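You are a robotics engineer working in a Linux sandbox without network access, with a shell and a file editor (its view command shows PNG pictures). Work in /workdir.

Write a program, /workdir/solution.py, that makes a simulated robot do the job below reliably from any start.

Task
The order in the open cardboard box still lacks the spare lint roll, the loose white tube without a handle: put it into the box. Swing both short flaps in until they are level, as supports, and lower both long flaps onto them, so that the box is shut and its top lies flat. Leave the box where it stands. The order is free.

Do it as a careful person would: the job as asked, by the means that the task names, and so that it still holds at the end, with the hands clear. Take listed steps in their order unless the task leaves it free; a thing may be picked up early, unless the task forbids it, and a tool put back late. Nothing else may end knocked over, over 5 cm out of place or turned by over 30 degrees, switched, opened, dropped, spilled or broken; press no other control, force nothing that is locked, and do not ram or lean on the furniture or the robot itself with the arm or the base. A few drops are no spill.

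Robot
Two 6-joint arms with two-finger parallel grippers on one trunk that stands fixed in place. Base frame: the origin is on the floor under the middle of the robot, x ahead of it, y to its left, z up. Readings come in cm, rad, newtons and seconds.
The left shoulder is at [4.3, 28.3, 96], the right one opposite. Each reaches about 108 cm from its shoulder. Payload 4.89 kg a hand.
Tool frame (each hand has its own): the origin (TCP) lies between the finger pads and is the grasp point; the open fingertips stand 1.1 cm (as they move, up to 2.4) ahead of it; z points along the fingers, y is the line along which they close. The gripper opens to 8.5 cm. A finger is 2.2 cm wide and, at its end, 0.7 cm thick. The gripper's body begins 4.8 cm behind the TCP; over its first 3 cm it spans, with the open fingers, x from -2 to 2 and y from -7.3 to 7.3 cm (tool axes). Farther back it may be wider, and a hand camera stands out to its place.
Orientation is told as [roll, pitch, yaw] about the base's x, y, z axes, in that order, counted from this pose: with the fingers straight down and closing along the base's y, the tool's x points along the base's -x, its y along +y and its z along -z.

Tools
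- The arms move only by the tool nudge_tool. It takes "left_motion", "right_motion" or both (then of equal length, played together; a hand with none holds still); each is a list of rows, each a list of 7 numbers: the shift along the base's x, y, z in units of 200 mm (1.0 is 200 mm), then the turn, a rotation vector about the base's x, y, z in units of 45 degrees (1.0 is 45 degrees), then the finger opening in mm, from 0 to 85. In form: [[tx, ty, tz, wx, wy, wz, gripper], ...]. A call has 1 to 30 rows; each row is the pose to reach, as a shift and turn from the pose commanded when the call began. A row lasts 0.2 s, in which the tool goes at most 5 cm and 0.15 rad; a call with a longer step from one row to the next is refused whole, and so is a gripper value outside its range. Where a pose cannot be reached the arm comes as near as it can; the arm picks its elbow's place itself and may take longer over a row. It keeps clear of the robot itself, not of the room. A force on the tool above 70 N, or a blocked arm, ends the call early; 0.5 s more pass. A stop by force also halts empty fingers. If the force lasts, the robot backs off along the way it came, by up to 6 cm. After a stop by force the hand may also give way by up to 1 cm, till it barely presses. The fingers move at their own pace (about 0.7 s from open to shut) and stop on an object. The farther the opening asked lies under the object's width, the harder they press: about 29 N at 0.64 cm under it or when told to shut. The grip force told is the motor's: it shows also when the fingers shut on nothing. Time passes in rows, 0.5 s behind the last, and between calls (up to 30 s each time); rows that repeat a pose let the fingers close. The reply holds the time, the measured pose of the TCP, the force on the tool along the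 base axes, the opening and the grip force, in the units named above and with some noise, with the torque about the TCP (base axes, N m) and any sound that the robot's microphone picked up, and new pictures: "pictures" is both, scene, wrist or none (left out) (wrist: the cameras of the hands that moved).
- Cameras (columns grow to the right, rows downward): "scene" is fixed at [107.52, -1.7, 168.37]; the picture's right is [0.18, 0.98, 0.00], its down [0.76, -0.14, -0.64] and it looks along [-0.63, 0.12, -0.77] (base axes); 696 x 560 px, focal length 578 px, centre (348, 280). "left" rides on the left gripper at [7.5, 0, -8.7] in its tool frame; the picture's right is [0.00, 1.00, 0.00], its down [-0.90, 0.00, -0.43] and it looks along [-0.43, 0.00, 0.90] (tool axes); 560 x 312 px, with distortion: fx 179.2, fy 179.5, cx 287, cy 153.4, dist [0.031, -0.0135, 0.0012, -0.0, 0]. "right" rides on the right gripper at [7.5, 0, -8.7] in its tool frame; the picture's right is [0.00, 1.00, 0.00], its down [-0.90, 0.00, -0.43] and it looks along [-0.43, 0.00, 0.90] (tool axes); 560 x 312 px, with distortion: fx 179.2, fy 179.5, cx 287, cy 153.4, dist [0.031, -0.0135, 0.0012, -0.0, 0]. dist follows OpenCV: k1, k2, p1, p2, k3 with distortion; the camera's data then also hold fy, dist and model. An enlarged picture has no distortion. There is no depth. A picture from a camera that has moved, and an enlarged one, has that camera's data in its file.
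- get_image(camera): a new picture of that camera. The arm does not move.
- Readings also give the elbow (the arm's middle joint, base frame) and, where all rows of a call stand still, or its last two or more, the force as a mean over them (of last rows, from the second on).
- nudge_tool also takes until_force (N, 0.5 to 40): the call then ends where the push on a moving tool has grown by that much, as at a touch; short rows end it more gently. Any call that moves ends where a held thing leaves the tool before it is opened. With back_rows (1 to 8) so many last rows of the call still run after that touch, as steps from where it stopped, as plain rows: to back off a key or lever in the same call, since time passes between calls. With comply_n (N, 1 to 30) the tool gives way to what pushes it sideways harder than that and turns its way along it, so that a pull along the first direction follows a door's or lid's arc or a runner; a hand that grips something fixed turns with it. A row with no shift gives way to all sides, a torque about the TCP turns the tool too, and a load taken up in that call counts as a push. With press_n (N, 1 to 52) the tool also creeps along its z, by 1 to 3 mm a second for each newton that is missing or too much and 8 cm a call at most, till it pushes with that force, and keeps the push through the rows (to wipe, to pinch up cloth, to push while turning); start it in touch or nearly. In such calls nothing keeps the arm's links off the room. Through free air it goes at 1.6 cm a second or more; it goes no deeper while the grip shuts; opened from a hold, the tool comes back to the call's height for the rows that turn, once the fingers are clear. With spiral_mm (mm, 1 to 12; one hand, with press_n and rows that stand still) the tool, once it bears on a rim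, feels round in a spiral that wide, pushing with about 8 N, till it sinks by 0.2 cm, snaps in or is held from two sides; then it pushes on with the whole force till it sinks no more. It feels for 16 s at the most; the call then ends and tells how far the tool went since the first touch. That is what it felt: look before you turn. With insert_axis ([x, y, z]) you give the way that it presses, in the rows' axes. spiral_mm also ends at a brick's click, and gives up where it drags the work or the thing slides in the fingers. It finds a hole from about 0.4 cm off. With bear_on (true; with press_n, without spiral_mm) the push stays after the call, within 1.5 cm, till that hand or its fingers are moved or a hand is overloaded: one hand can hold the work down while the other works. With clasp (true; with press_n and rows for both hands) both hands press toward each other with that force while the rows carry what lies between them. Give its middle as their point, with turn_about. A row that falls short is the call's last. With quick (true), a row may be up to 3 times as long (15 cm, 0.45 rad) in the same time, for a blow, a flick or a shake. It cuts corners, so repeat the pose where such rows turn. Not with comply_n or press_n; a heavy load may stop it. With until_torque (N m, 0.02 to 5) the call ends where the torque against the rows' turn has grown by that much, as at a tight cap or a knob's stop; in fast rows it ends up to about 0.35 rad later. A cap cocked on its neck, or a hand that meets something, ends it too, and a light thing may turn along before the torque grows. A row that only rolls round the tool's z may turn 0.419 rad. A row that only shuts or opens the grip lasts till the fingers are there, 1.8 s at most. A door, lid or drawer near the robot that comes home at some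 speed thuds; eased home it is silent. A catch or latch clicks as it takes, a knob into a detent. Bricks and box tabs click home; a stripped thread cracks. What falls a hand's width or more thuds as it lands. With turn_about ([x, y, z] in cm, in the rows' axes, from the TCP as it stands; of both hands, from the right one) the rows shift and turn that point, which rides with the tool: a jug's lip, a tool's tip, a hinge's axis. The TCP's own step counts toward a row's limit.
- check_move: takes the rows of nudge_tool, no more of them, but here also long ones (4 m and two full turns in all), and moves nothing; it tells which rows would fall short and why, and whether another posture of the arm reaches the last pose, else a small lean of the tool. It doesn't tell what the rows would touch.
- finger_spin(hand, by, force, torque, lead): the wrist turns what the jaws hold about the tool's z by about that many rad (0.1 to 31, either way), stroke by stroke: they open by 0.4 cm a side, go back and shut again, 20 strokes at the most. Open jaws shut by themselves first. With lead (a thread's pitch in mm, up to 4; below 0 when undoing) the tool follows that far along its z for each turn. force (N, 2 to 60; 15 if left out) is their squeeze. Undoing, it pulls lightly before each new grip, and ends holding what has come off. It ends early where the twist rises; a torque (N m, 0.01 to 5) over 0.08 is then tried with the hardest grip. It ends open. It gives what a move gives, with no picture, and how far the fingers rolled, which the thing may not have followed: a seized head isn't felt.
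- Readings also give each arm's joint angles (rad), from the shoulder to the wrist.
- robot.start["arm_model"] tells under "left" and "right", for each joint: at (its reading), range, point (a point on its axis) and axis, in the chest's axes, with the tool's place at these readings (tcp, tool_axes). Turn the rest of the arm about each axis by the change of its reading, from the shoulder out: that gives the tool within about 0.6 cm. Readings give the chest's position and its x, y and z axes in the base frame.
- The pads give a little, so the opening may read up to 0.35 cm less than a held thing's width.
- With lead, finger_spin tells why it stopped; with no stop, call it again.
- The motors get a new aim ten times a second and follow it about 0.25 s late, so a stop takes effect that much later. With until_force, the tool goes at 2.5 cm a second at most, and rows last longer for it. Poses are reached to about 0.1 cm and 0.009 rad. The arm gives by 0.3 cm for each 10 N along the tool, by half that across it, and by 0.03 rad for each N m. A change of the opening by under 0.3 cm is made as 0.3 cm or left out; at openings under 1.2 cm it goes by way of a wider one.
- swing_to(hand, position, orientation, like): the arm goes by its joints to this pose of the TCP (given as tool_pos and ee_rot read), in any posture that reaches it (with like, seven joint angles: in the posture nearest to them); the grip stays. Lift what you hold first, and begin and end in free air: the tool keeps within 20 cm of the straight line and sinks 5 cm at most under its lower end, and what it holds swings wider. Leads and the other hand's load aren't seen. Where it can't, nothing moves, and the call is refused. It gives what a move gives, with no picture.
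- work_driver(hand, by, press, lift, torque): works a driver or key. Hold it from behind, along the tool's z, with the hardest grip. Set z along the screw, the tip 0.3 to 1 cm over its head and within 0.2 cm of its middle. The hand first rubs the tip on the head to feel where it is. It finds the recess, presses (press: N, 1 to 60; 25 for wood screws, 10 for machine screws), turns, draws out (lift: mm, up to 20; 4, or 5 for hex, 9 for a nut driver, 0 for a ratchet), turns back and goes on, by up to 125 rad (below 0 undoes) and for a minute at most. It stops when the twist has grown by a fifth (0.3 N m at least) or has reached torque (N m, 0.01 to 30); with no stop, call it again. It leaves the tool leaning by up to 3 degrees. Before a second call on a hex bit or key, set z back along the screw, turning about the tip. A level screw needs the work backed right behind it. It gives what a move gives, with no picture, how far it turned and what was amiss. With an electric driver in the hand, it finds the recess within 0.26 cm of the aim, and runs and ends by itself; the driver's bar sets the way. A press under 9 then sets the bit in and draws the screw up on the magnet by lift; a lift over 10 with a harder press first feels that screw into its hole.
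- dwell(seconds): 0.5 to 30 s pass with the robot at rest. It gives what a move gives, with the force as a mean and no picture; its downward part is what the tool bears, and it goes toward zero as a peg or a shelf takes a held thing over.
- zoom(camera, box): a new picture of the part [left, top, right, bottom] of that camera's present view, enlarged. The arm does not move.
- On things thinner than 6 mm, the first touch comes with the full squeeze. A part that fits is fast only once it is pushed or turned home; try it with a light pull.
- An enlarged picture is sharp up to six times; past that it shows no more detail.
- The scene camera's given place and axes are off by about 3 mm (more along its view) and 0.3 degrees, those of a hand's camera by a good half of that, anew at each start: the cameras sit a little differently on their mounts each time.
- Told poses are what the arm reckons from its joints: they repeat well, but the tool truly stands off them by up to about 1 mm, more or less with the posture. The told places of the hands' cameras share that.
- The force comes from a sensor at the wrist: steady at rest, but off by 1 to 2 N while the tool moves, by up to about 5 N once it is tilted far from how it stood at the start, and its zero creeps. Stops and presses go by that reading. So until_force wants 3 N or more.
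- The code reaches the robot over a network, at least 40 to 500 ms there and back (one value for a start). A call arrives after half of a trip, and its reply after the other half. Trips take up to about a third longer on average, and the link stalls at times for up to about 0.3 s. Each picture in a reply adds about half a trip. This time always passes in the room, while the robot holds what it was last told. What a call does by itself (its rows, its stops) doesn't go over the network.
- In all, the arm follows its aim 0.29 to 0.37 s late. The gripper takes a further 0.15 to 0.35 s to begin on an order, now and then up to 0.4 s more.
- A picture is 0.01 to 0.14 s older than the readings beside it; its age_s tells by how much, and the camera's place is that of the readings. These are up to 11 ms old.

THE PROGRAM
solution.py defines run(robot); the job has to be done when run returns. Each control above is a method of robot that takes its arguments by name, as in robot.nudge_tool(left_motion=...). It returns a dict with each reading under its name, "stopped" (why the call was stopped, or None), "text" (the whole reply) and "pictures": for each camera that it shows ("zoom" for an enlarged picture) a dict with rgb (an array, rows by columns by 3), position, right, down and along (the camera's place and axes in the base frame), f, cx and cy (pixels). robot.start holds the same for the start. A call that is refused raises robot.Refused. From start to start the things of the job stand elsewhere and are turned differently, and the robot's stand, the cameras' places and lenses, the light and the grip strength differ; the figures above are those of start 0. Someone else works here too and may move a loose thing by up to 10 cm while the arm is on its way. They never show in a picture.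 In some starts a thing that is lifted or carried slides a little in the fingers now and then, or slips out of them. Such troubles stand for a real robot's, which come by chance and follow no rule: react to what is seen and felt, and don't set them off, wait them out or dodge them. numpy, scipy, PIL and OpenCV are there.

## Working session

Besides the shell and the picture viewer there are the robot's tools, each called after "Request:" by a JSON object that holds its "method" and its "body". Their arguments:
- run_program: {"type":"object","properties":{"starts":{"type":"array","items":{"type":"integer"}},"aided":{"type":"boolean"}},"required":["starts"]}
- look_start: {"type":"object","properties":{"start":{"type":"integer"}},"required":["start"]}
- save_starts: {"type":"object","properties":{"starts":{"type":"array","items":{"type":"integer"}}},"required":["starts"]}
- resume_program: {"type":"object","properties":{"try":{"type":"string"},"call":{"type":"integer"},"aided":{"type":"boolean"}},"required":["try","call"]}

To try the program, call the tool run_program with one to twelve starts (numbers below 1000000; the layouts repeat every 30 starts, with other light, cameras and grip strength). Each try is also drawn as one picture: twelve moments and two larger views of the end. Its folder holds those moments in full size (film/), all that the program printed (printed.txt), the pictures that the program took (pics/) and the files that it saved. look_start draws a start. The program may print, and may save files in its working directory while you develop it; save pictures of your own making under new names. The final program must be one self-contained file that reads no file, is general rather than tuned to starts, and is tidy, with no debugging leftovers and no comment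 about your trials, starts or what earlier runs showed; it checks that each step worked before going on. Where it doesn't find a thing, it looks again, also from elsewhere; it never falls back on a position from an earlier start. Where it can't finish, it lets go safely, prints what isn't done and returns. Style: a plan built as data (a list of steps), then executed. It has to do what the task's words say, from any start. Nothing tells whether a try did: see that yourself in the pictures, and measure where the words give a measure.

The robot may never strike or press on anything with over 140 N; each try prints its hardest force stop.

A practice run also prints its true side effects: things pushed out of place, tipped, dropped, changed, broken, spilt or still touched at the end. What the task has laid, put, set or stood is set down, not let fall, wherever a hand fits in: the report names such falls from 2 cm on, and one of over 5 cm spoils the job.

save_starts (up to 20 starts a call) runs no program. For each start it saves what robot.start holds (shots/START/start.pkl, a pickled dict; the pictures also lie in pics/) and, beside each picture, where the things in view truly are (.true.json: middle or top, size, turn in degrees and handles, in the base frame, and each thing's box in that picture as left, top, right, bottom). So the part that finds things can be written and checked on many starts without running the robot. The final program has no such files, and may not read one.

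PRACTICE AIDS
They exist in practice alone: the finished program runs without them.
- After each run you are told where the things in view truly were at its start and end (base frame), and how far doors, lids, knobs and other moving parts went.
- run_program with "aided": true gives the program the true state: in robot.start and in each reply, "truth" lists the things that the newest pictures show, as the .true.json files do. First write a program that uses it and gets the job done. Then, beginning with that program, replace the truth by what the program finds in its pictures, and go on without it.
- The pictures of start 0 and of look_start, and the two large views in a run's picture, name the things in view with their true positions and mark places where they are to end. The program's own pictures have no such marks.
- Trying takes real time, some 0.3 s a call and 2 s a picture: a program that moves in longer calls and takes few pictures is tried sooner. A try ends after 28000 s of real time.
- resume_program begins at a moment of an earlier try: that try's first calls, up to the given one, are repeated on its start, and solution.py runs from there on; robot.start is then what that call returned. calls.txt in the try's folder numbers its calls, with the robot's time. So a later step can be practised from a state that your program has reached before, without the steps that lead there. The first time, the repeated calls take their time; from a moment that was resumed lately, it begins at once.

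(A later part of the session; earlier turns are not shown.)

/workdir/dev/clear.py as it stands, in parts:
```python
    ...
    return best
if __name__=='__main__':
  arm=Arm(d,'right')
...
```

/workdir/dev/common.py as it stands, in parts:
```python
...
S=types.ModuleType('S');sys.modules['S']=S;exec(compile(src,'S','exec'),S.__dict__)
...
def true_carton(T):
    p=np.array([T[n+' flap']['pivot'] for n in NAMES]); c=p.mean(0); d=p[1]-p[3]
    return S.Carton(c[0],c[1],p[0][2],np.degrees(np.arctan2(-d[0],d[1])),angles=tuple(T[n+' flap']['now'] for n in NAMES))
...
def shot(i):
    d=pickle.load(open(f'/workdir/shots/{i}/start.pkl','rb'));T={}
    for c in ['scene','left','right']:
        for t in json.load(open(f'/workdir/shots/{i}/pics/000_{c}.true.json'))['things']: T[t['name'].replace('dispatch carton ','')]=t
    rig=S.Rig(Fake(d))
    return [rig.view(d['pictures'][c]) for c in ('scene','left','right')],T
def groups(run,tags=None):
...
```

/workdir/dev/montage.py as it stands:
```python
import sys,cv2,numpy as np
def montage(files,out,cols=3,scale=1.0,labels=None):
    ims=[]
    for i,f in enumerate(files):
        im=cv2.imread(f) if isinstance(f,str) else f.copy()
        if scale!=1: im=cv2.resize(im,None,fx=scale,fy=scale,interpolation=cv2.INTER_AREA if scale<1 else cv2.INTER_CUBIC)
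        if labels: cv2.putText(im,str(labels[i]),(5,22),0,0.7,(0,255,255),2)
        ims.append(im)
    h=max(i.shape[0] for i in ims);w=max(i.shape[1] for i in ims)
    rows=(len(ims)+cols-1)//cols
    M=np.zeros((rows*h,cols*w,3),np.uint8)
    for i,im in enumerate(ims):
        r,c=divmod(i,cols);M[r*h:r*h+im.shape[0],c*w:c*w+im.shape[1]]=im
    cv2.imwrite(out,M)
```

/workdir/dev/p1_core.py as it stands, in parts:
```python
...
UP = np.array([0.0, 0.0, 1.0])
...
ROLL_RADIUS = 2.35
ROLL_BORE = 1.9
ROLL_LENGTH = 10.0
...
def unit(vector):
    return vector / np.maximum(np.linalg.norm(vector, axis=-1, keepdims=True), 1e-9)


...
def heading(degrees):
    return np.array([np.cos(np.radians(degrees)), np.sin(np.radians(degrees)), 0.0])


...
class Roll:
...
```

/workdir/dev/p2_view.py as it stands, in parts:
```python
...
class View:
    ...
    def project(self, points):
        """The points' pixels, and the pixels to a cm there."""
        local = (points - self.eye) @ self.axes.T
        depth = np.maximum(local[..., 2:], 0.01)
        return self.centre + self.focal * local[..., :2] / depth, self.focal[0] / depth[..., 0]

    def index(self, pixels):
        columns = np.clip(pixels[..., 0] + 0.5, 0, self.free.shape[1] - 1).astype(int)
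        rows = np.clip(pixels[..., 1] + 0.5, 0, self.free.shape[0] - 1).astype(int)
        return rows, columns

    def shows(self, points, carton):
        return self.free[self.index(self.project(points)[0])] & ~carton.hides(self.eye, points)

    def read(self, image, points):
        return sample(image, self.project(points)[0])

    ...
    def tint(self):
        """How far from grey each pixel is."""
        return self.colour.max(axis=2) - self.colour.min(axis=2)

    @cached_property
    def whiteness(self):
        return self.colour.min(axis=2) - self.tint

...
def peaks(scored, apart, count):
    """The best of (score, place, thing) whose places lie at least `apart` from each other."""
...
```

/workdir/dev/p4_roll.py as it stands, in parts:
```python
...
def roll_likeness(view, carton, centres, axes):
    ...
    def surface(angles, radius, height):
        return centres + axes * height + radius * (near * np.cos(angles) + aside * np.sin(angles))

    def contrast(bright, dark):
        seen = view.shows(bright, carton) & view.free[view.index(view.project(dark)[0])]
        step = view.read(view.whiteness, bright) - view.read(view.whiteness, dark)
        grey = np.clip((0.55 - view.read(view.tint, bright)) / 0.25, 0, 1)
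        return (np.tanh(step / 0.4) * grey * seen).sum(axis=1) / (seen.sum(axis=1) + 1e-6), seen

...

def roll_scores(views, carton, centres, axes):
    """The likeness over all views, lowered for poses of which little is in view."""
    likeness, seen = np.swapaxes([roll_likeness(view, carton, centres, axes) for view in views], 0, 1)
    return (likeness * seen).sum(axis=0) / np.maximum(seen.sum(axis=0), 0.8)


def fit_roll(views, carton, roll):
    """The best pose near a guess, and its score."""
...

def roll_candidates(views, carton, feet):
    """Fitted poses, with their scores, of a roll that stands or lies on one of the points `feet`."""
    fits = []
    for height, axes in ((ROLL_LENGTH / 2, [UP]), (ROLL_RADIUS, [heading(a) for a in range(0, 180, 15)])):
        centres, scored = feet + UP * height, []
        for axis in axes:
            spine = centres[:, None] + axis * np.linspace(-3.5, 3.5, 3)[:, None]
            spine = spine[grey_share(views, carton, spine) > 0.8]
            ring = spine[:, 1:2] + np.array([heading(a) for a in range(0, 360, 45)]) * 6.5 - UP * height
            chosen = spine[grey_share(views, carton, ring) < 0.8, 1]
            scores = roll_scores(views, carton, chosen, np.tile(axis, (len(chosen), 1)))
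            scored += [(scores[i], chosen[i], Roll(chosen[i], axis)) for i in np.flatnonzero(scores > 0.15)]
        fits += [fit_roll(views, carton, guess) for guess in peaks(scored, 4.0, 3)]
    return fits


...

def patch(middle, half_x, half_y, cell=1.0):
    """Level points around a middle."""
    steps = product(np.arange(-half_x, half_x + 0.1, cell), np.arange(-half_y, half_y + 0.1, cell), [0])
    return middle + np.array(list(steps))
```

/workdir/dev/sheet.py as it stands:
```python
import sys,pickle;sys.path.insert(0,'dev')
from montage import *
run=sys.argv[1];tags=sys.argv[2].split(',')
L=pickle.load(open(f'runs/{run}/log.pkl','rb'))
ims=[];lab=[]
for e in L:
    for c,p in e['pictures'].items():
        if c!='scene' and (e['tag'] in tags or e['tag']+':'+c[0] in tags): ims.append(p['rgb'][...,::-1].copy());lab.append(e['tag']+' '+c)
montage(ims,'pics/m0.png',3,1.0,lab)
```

Request:
{"method": "run_program", "body": {"starts": [12,3,17], "aided": true}}

```text
start 12: the program crashed; ended at 197 s after 87 calls; force stops 0; side effects: carton was pushed out of place; poly bag was pushed out of place; carton right is still touched; carton back is still touched; picture: runs/006_start12/film.png
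truly, at the start (base frame, cm): spare lint roll middle [63.9, -39.1, 79.0], turned 134.0 degrees; carton top [59.0, 12.0, 74.6], turned -90.0 degrees; dispatch carton left flap middle [59.0, 33.1, 102.5], turned to 7.0 degrees (shut -90.0, open 60.0); dispatch carton right flap middle [59.0, -8.9, 102.6], turned to 5.0 degrees (shut -90.0, open 60.0); dispatch carton back flap middle [75.2, 12.0, 103.0], turned to 4.0 degrees (shut -90.0, open 60.0); dispatch carton front flap middle [42.5, 12.0, 103.0], turned to 6.0 degrees (shut -90.0, open 60.0)
truly, at the end (base frame, cm): spare lint roll middle [86.7, -12.0, 76.4], turned -5.0 degrees; carton top [65.4, 10.7, 75.4], turned -76.0 degrees; dispatch carton left flap middle [61.2, 30.8, 103.8], turned to 7.0 degrees (shut -90.0, open 60.0); dispatch carton right flap middle [68.9, -1.6, 95.3], turned to -90.0 degrees (shut -90.0, open 60.0); dispatch carton back flap middle [73.7, 12.2, 95.8], turned to -90.0 degrees (shut -90.0, open 60.0); dispatch carton front flap middle [48.0, 5.8, 103.6], turned to 22.8 degrees (shut -90.0, open 60.0); flat poly bag middle [100.5, -18.2, 74.2], its own corners [[89.2, 1.1, 74.5], [78.6, -22.5, 74.8], [112.6, -37.9, 74.3], [123.3, -14.2, 74.0]], 100% lying open; dispatch carton middle [65.7, 10.5, 85.1], turned -76.0 degrees; bagged green shirt middle [65.9, 10.7, 76.3], turned -76.0 degrees; kitchen scale middle [89.5, -42.0, 74.9], turned -90.0 degrees; lot card middle [108.5, -38.0, 74.1], turned -93.0 degrees; kitchen scale tare button middle [81.3, -48.5, 75.9], slid to -0.0 (shut 0.0, open 0.2); lid middle [121.5, -31.0, 79.6], turned -90.0 degrees; button tub middle [121.5, -31.0, 76.9], turned -90.0 degrees
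truly, parts that move: dispatch carton left flap turns from -90 (shut) to 60 (open) degrees: 7 at the start, 7 to 7 on the way, 7 at the end; dispatch carton right flap turns from -90 (shut) to 60 (open) degrees: 5 at the start, -90 to 5 on the way, -90 at the end; dispatch carton back flap turns from -90 (shut) to 60 (open) degrees: 4 at the start, -90 to 4 on the way, -90 at the end; dispatch carton front flap turns from -90 (shut) to 60 (open) degrees: 6 at the start, 6 to 22.8 on the way, 22.8 at the end; kitchen scale tare button slides from 0 (shut) to 2 (open) mm: -0 at the start, -0 to -0 on the way, -0 at the end
fold right right 0 [ 0.  0. -1.] True tip over hinge 0.18999999999999773
0 {'name': 'spare lint roll', 'centre': [54.6, -33.0, 76.3], 'size': [4.7, 4.7, 10.0], 'yaw': 89.0, 'tilt': 90, 'foot_top_z': [73.0, 79.6]}
False 4.29 8.8
43.07806517095288 {'name': 'spare lint roll', 'centre': [61.5, -43.7, 76.3], 'size': [4.7, 4.7, 10.0], 'yaw': 132.0, 'tilt': 90, 'foot_top_z': [73.0, 79.6]}
False 4.29 8.6
0 {'name': 'spare lint roll', 'centre': [59.0, -17.5, 76.3], 'size': [4.7, 4.7, 10.0], 'yaw': 90.0, 'tilt': 90, 'foot_top_z': [73.0, 79.6]}
False 4.32 7.4
87.6399025212146 {'name': 'spare lint roll', 'centre': [74.0, -40.0, 76.3], 'size': [4.7, 4.7, 10.0], 'yaw': 178.0, 'tilt': 90, 'foot_top_z': [73.0, 79.6]}
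False 4.29 8.6
-70.12339799928137 {'name': 'spare lint roll', 'centre': [84.1, -11.9, 76.4], 'size': [4.7, 4.7, 10.0], 'yaw': 19.0, 'tilt': 90, 'foot_top_z': [73.1, 79.7]}
    above heard: thud
Traceback (most recent call last):
  File "solution.py", line 356, in run
    try: go(rec)
         ~~^^^^^
  File "solution.py", line 381, in go
    rig.move(h,[(c+UP*7,R)]);rec.tag='hover';rig.look([h])
    ~~~~~~~~^^^^^^^^^^^^^^^^
  File "solution.py", line 164, in move
    return self.play(hand, poses[1:], **options)
           ~~~~~~~~~^^^^^^^^^^^^^^^^^^^^^^^^^^^^
  File "solution.py", line 156, in play
    raise Failure(f"the {hand} hand fell short of its goal")
<run_path>.Failure: the right hand fell short of its goal

start 3: the program ran to its end; ended at 137 s after 64 calls; force stops 0; side effects: none; picture: runs/006_start3/film.png
truly, at the start (base frame, cm): spare lint roll middle [64.9, -48.1, 79.0], turned 175.0 degrees; carton top [59.0, 17.0, 74.6], turned -90.0 degrees; dispatch carton left flap middle [59.0, 38.1, 102.5], turned to 7.0 degrees (shut -90.0, open 60.0); dispatch carton right flap middle [59.0, -3.9, 102.6], turned to 5.0 degrees (shut -90.0, open 60.0); dispatch carton back flap middle [75.2, 17.0, 103.0], turned to 4.0 degrees (shut -90.0, open 60.0); dispatch carton front flap middle [42.5, 17.0, 103.0], turned to 6.0 degrees (shut -90.0, open 60.0)
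truly, at the end (base frame, cm): spare lint roll middle [65.6, -24.8, 76.3], turned 71.0 degrees; carton top [59.0, 17.0, 74.6], turned -90.0 degrees; dispatch carton left flap middle [59.0, 38.1, 102.5], turned to 7.0 degrees (shut -90.0, open 60.0); dispatch carton right flap middle [59.0, 4.6, 94.8], turned to -90.0 degrees (shut -90.0, open 60.0); dispatch carton back flap middle [75.3, 17.0, 103.0], turned to 4.0 degrees (shut -90.0, open 60.0); dispatch carton front flap middle [42.5, 17.0, 103.0], turned to 6.0 degrees (shut -90.0, open 60.0)
truly, parts that move: dispatch carton left flap turns from -90 (shut) to 60 (open) degrees: 7 at the start, 7 to 7 on the way, 7 at the end; dispatch carton right flap turns from -90 (shut) to 60 (open) degrees: 5 at the start, -90 to 5 on the way, -90 at the end; dispatch carton back flap turns from -90 (shut) to 60 (open) degrees: 4 at the start, 4 to 4 on the way, 4 at the end; dispatch carton front flap turns from -90 (shut) to 60 (open) degrees: 6 at the start, 6 to 6 on the way, 6 at the end; kitchen scale tare button slides from 0 (shut) to 2 (open) mm: -0 at the start, -0 to -0 on the way, -0 at the end
fold right right 0 [ 0.  0. -1.] True tip over hinge 0.140004799998394
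0 {'name': 'spare lint roll', 'centre': [54.5, -27.8, 76.3], 'size': [4.7, 4.7, 10.0], 'yaw': 88.0, 'tilt': 90, 'foot_top_z': [73.6, 79.1]}
False 4.28 10.4
49.79557503957403 {'name': 'spare lint roll', 'centre': [62.5, -19.6, 76.3], 'size': [4.7, 4.7, 10.0], 'yaw': 138.0, 'tilt': 90, 'foot_top_z': [73.6, 79.0]}
False 4.28 12.4
80 {'name': 'spare lint roll', 'centre': [59.0, -12.4, 76.3], 'size': [4.7, 4.7, 10.0], 'yaw': 168.0, 'tilt': 90, 'foot_top_z': [73.6, 79.0]}
False 4.04 0.0
{'name': 'spare lint roll', 'centre': [65.6, -24.8, 76.3], 'size': [4.7, 4.7, 10.0], 'yaw': 71.0, 'tilt': 90, 'foot_top_z': [73.0, 79.6]}
(4.0, 7.0, 6.0, -90.0)

start 17: the program ran to its end; ended at 73 s after 32 calls; force stops 0; side effects: none; picture: runs/006_start17/film.png
truly, at the start (base frame, cm): spare lint roll middle [64.8, -45.6, 79.0], turned -97.0 degrees; carton top [59.0, 12.0, 74.6], turned -90.0 degrees; dispatch carton left flap middle [59.0, 33.1, 102.5], turned to 7.0 degrees (shut -90.0, open 60.0); dispatch carton right flap middle [59.0, -8.9, 102.6], turned to 5.0 degrees (shut -90.0, open 60.0); dispatch carton back flap middle [75.2, 12.0, 103.0], turned to 4.0 degrees (shut -90.0, open 60.0); dispatch carton front flap middle [42.5, 12.0, 103.0], turned to 6.0 degrees (shut -90.0, open 60.0)
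truly, at the end (base frame, cm): spare lint roll middle [63.3, -32.2, 76.3], turned -82.0 degrees; carton top [59.0, 12.0, 74.6], turned -90.0 degrees; dispatch carton left flap middle [59.0, 33.1, 102.5], turned to 7.0 degrees (shut -90.0, open 60.0); dispatch carton right flap middle [59.0, -0.4, 94.8], turned to -90.0 degrees (shut -90.0, open 60.0); dispatch carton back flap middle [75.2, 12.0, 103.0], turned to 4.0 degrees (shut -90.0, open 60.0); dispatch carton front flap middle [42.5, 12.0, 103.0], turned to 6.0 degrees (shut -90.0, open 60.0)
truly, parts that move: dispatch carton left flap turns from -90 (shut) to 60 (open) degrees: 7 at the start, 7 to 7 on the way, 7 at the end; dispatch carton right flap turns from -90 (shut) to 60 (open) degrees: 5 at the start, -90 to 5 on the way, -90 at the end; dispatch carton back flap turns from -90 (shut) to 60 (open) degrees: 4 at the start, 4 to 4 on the way, 4 at the end; dispatch carton front flap turns from -90 (shut) to 60 (open) degrees: 6 at the start, 6 to 6 on the way, 6 at the end; kitchen scale tare button slides from 0 (shut) to 2 (open) mm: -0 at the start, -0 to -0 on the way, -0 at the end
fold right right 0 [ 0.  0. -1.] True tip over hinge 0.21000479999840138
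0 {'name': 'spare lint roll', 'centre': [54.5, -32.9, 76.3], 'size': [4.7, 4.7, 10.0], 'yaw': -90.0, 'tilt': 90, 'foot_top_z': [73.6, 79.0]}
False 4.31 7.7
   stop: hover 66.9 stopped in row 9 (right hand): the held thing left the tool; the commanded pose is now the measured one
{'name': 'spare lint roll', 'centre': [63.3, -32.2, 76.3], 'size': [4.7, 4.7, 10.0], 'yaw': -82.0, 'tilt': 90, 'foot_top_z': [73.6, 79.0]}
(4.0, 7.0, 6.0, -90.0)
```

```bash
cd /workdir; python3 -c "
import pickle
for e in pickle.load(open('runs/006_start3/log.pkl','rb'))[-7:]: print(e['tag'],e['state']['t'],e['state']['right_tool_pos'],e['truth']['spare lint roll']['centre'],e['truth']['spare lint roll']['yaw'])
"; python3 dev/sheet.py 006_start12 parked:r,above,hover; python3 -c "
import cv2;a=cv2.imread('pics/m0.png');cv2.imwrite('pics/m0.png',a[312:1248])"
```

```text
parked 112.8 [44.99, -16.96, 126.81] [59.0, -12.4, 76.3] 168.0
parked 112.8 [44.99, -16.96, 126.81] [59.0, -12.4, 76.3] 168.0
above 117.9 [59.02, -12.39, 94.25] [59.0, -12.4, 76.3] 168.0
hover 119.6 [58.96, -12.43, 83.34] [64.2, -18.7, 76.3] -100.0
lost 136.2 [44.96, -16.98, 126.79] [65.6, -24.8, 76.3] 71.0
lost 136.2 [44.96, -16.98, 126.79] [65.6, -24.8, 76.3] 71.0
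lost 136.2 [44.96, -16.98, 126.79] [65.6, -24.8, 76.3] 71.0
```

View /workdir/pics/m0.png

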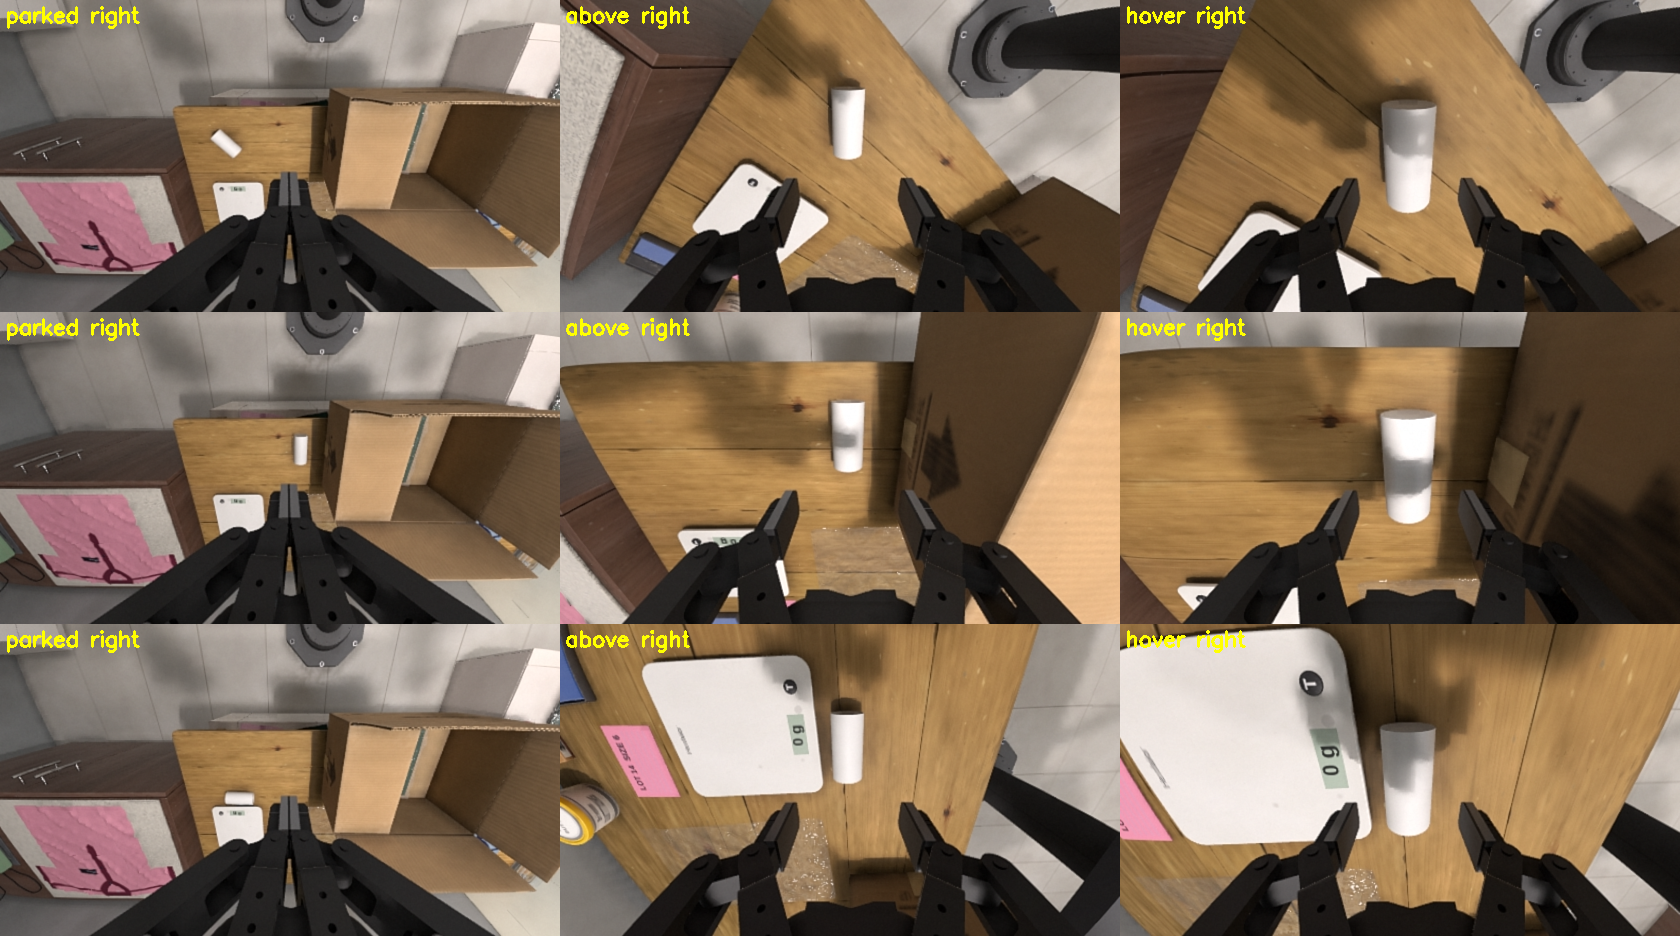

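```bash
cd /workdir; python3 - <<'E'
s=open('dev/p2_view.py').read()
s=s.replace('''        """How far from grey each pixel is."""
        return self.colour.max(axis=2) - self.colour.min(axis=2)
''','''        """How far each pixel is from grey, allowing for the warmth of indoor light."""
        return np.ptp(self.colour - np.float32([0.05, 0.0, -0.05]), axis=2)
''')
open('dev/p2_view.py','w').write(s)
s=open('dev/p4_roll.py').read()
a=s.index("    def contrast(");b=s.index("def roll_scores")
s=s[:a]+'''    def grey(points):
        return np.clip((0.48 - view.read(view.tint, points)) / 0.22, 0, 1)

    def contrast(bright, dark):
        seen = view.shows(bright, carton) & view.free[view.index(view.project(dark)[0])]
        step = view.read(view.whiteness, bright) - view.read(view.whiteness, dark)
        merit = np.maximum(np.tanh(step / 0.4), -0.2) * grey(bright)
        return (merit * seen).sum(axis=1), seen.sum(axis=1)

    half, wall = ROLL_LENGTH / 2, (ROLL_RADIUS + ROLL_BORE) / 2
    blur = np.maximum(0.25, 1.3 / view.project(centres)[1])[..., None]
    inner, outer = ROLL_RADIUS - blur, ROLL_RADIUS + blur
    mouth = np.pi + (np.pi - graze) * np.linspace(-0.8, 0.8, 7)[:, None]
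    foot = graze * np.linspace(-0.6, 0.6, 7)[:, None]
    heights = np.linspace(-0.8, 0.8, 7)[:, None] * half
    circle = np.linspace(0, 2 * np.pi, 12, endpoint=False)[:, None]
    merits, counts = np.swapaxes([
        contrast(surface(mouth, wall, half - blur / 2), surface(mouth, outer, half + blur)),
        contrast(surface(foot, inner, blur - half), surface(foot, outer, -blur - half)),
        contrast(surface(graze, inner, heights), surface(graze, outer, heights)),
        contrast(surface(-graze, inner, heights), surface(-graze, outer, heights))], 0, 1)
    outline = merits.sum(axis=0) / np.maximum(counts.sum(axis=0), 1)
    merit, count = contrast(surface(circle, wall, half), surface(circle, ROLL_BORE - 1.5 * blur, half))
    bore_share = np.clip((unit(toward - axes * half) * axes).sum(axis=2)[:, 0] - 0.35, 0, 0.45)
    body = np.hstack([surface(graze * part, ROLL_RADIUS, heights) for part in (-0.3, 0, 0.3)])
    shown = view.shows(body, carton)
    stained = ((1 - grey(body)) * shown).sum(axis=1) / np.maximum(shown.sum(axis=1), 1)
    likeness = (1 - bore_share) * outline + bore_share * merit / np.maximum(count, 1)
    return likeness * (1 - stained), counts.sum(axis=0) / 28


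'''+s[b:]
a=s.index("def roll_candidates");b=s.index("def patch")
s=s[:a]+'''def stands_out(views, carton, centres, height):
    """A quick test: whether each point looks grey, and whiter than much of the ground around it."""
    ground = centres[:, None] + np.array([heading(a) for a in range(0, 360, 45)]) * 6.5 - UP * height
    votes = np.zeros(len(centres))
    for view in views:
        here, around = (view.index(view.project(points)[0]) for points in (centres, ground))
        whiter = (view.whiteness[here][:, None] > view.whiteness[around] + 0.2).mean(axis=1) > 0.3
        votes += view.shows(centres, carton) * np.where(view.tint[here] < 0.4, whiter, -0.6)
    return votes > 0


def roll_candidates(views, carton, feet):
    """Fitted poses, with their scores, of a roll that stands or lies on one of the points `feet`."""
    feet = feet[stands_out(views, carton, feet + UP * 1.5, 1.5)]
    fits = []
    for height, axes in ((ROLL_LENGTH / 2, [UP]), (ROLL_RADIUS, [heading(a) for a in range(0, 180, 15)])):
        centres, scored = feet + UP * height, []
        for axis in axes:
            scores = roll_scores(views, carton, centres, np.tile(axis, (len(centres), 1)))
            scored += [(scores[i], centres[i], Roll(centres[i], axis)) for i in np.flatnonzero(scores > 0.2)]
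        fits += [fit_roll(views, carton, guess) for guess in peaks(scored, 4.0, 3)]
    return fits


'''+s[b:]
open('dev/p4_roll.py','w').write(s)
E
cat > dev/t_roll.py <<'E'
from common import *
from multiprocessing import Pool
cv2.setNumThreads(1)
def ev(name,tag,V,T,wide):
    tc=true_carton(T);R=T['spare lint roll'];c=np.array(R['centre']);up=R['tilt']<30;t=time.time()
    feet=S.patch(np.array([62,0,74.]),30,80) if wide else S.patch(c-[0.3,0.3,5 if up else 2.35],14,14,.7)
    F=S.roll_candidates(V,tc,feet)
    g=[f for f in F if np.linalg.norm(f[0].centre-c)<2 and f[0].upright==up];g=max(g,key=lambda f:f[1]) if g else None
    fu=max([f[1] for f in F if f[0].upright and (np.linalg.norm(f[0].centre-c)>2 or not up)]+[0]);fl=max([f[1] for f in F if not f[0].upright and (np.linalg.norm(f[0].centre-c)>2 or up)]+[0])
    return (tag+('U' if up else 'L'),name,g[1] if g else 0,fu,fl,np.linalg.norm((g[0].centre-c)[:2]) if g else 9,abs(g[0].centre-c)[2] if g else 9,time.time()-t)
def job(a):
    if isinstance(a,int):
        V,T=shot(a);return [ev(a,'shot',V,T,True)]
    return [ev(a[-11:],t,[v for k,v in V.items() if k!='scene' or t in('parked','lost')],T,t in('parked','lost')) for t,V,T,st in groups(a,['parked','lost','above','hover','at','placed']) if abs(true_carton(T).yaw)<2]
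if __name__=='__main__':
    R=sum(Pool(2).map(job,list(range(20))+sorted(glob.glob('/workdir/runs/00[456]*')),1),[])
    for tag in sorted({r[0] for r in R}):
        r=[x for x in R if x[0]==tag];A=np.array([x[2:] for x in r])
        print(tag,len(r),'true',np.sort(A[:,0])[:5],r[A[:,0].argmin()][1],'falseU',np.sort(A[:,1])[-3:],'falseL',np.sort(A[:,2])[-3:],'err',np.sort(A[:,3])[-2:],np.sort(A[:,4])[-2:],'t %.1f'%A[:,5].max())
E
OMP_NUM_THREADS=1 python3 dev/t_roll.py
```

```text
aboveL 8 true [0.99 0.99 0.99 0.99 0.99] 006_start12 falseU [0.38 0.38 0.43] falseL [0.56 0.57 0.58] err [0.5  0.51] [0.1 0.2] t 0.5
aboveU 11 true [0.87 0.89 0.95 0.96 0.96] 005_start11 falseU [0.32 0.37 0.39] falseL [0.61 0.63 0.67] err [0.32 0.32] [0.4 0.8] t 0.5
atU 11 true [0.76 0.83 0.83 0.85 0.86] 005_start11 falseU [0.35 0.36 0.37] falseL [0.68 0.68 0.7 ] err [0.32 0.32] [0.4 0.4] t 0.5
hoverL 8 true [0.99 0.99 0.99 0.99 0.99] /006_start3 falseU [0.39 0.41 0.42] falseL [0.47 0.48 0.6 ] err [0.36 0.94] [0.1 0.1] t 0.4
hoverU 11 true [0.79 0.93 0.93 0.94 0.96] 005_start11 falseU [0.35 0.37 0.48] falseL [0.58 0.58 0.64] err [0.41 0.41] [0.1 0.6] t 0.4
lostL 2 true [0.91 0.92] /006_start3 falseU [0.28 0.32] falseL [0.5  0.62] err [0.22 0.42] [0.55 0.85] t 4.2
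lostU 1 true [0.86] /005_start3 falseU [0.28] falseL [0.64] err [0.3] [0.1] t 4.2
parkedL 9 true [0.75 0.86 0.89 0.89 0.9 ] 006_start12 falseU [0.54 0.54 0.57] falseL [0.63 0.64 0.64] err [0.61 0.63] [1.45 1.45] t 4.3
parkedU 10 true [0.69 0.79 0.81 0.82 0.83] /005_start1 falseU [0.36 0.36 0.46] falseL [0.71 0.72 0.73] err [0.67 0.81] [0.7 0.8] t 4.8
placedU 10 true [0.66 0.66 0.67 0.67 0.72] /005_start7 falseU [0.36 0.36 0.42] falseL [0.57 0.57 0.58] err [0.51 0.81] [0.8 1. ] t 0.5
shotU 20 true [0.75 0.78 0.79 0.79 0.79] 3 falseU [0.4  0.41 0.47] falseL [0.75 0.75 0.77] err [0.67 0.85] [1.  1.3] t 4.3
```

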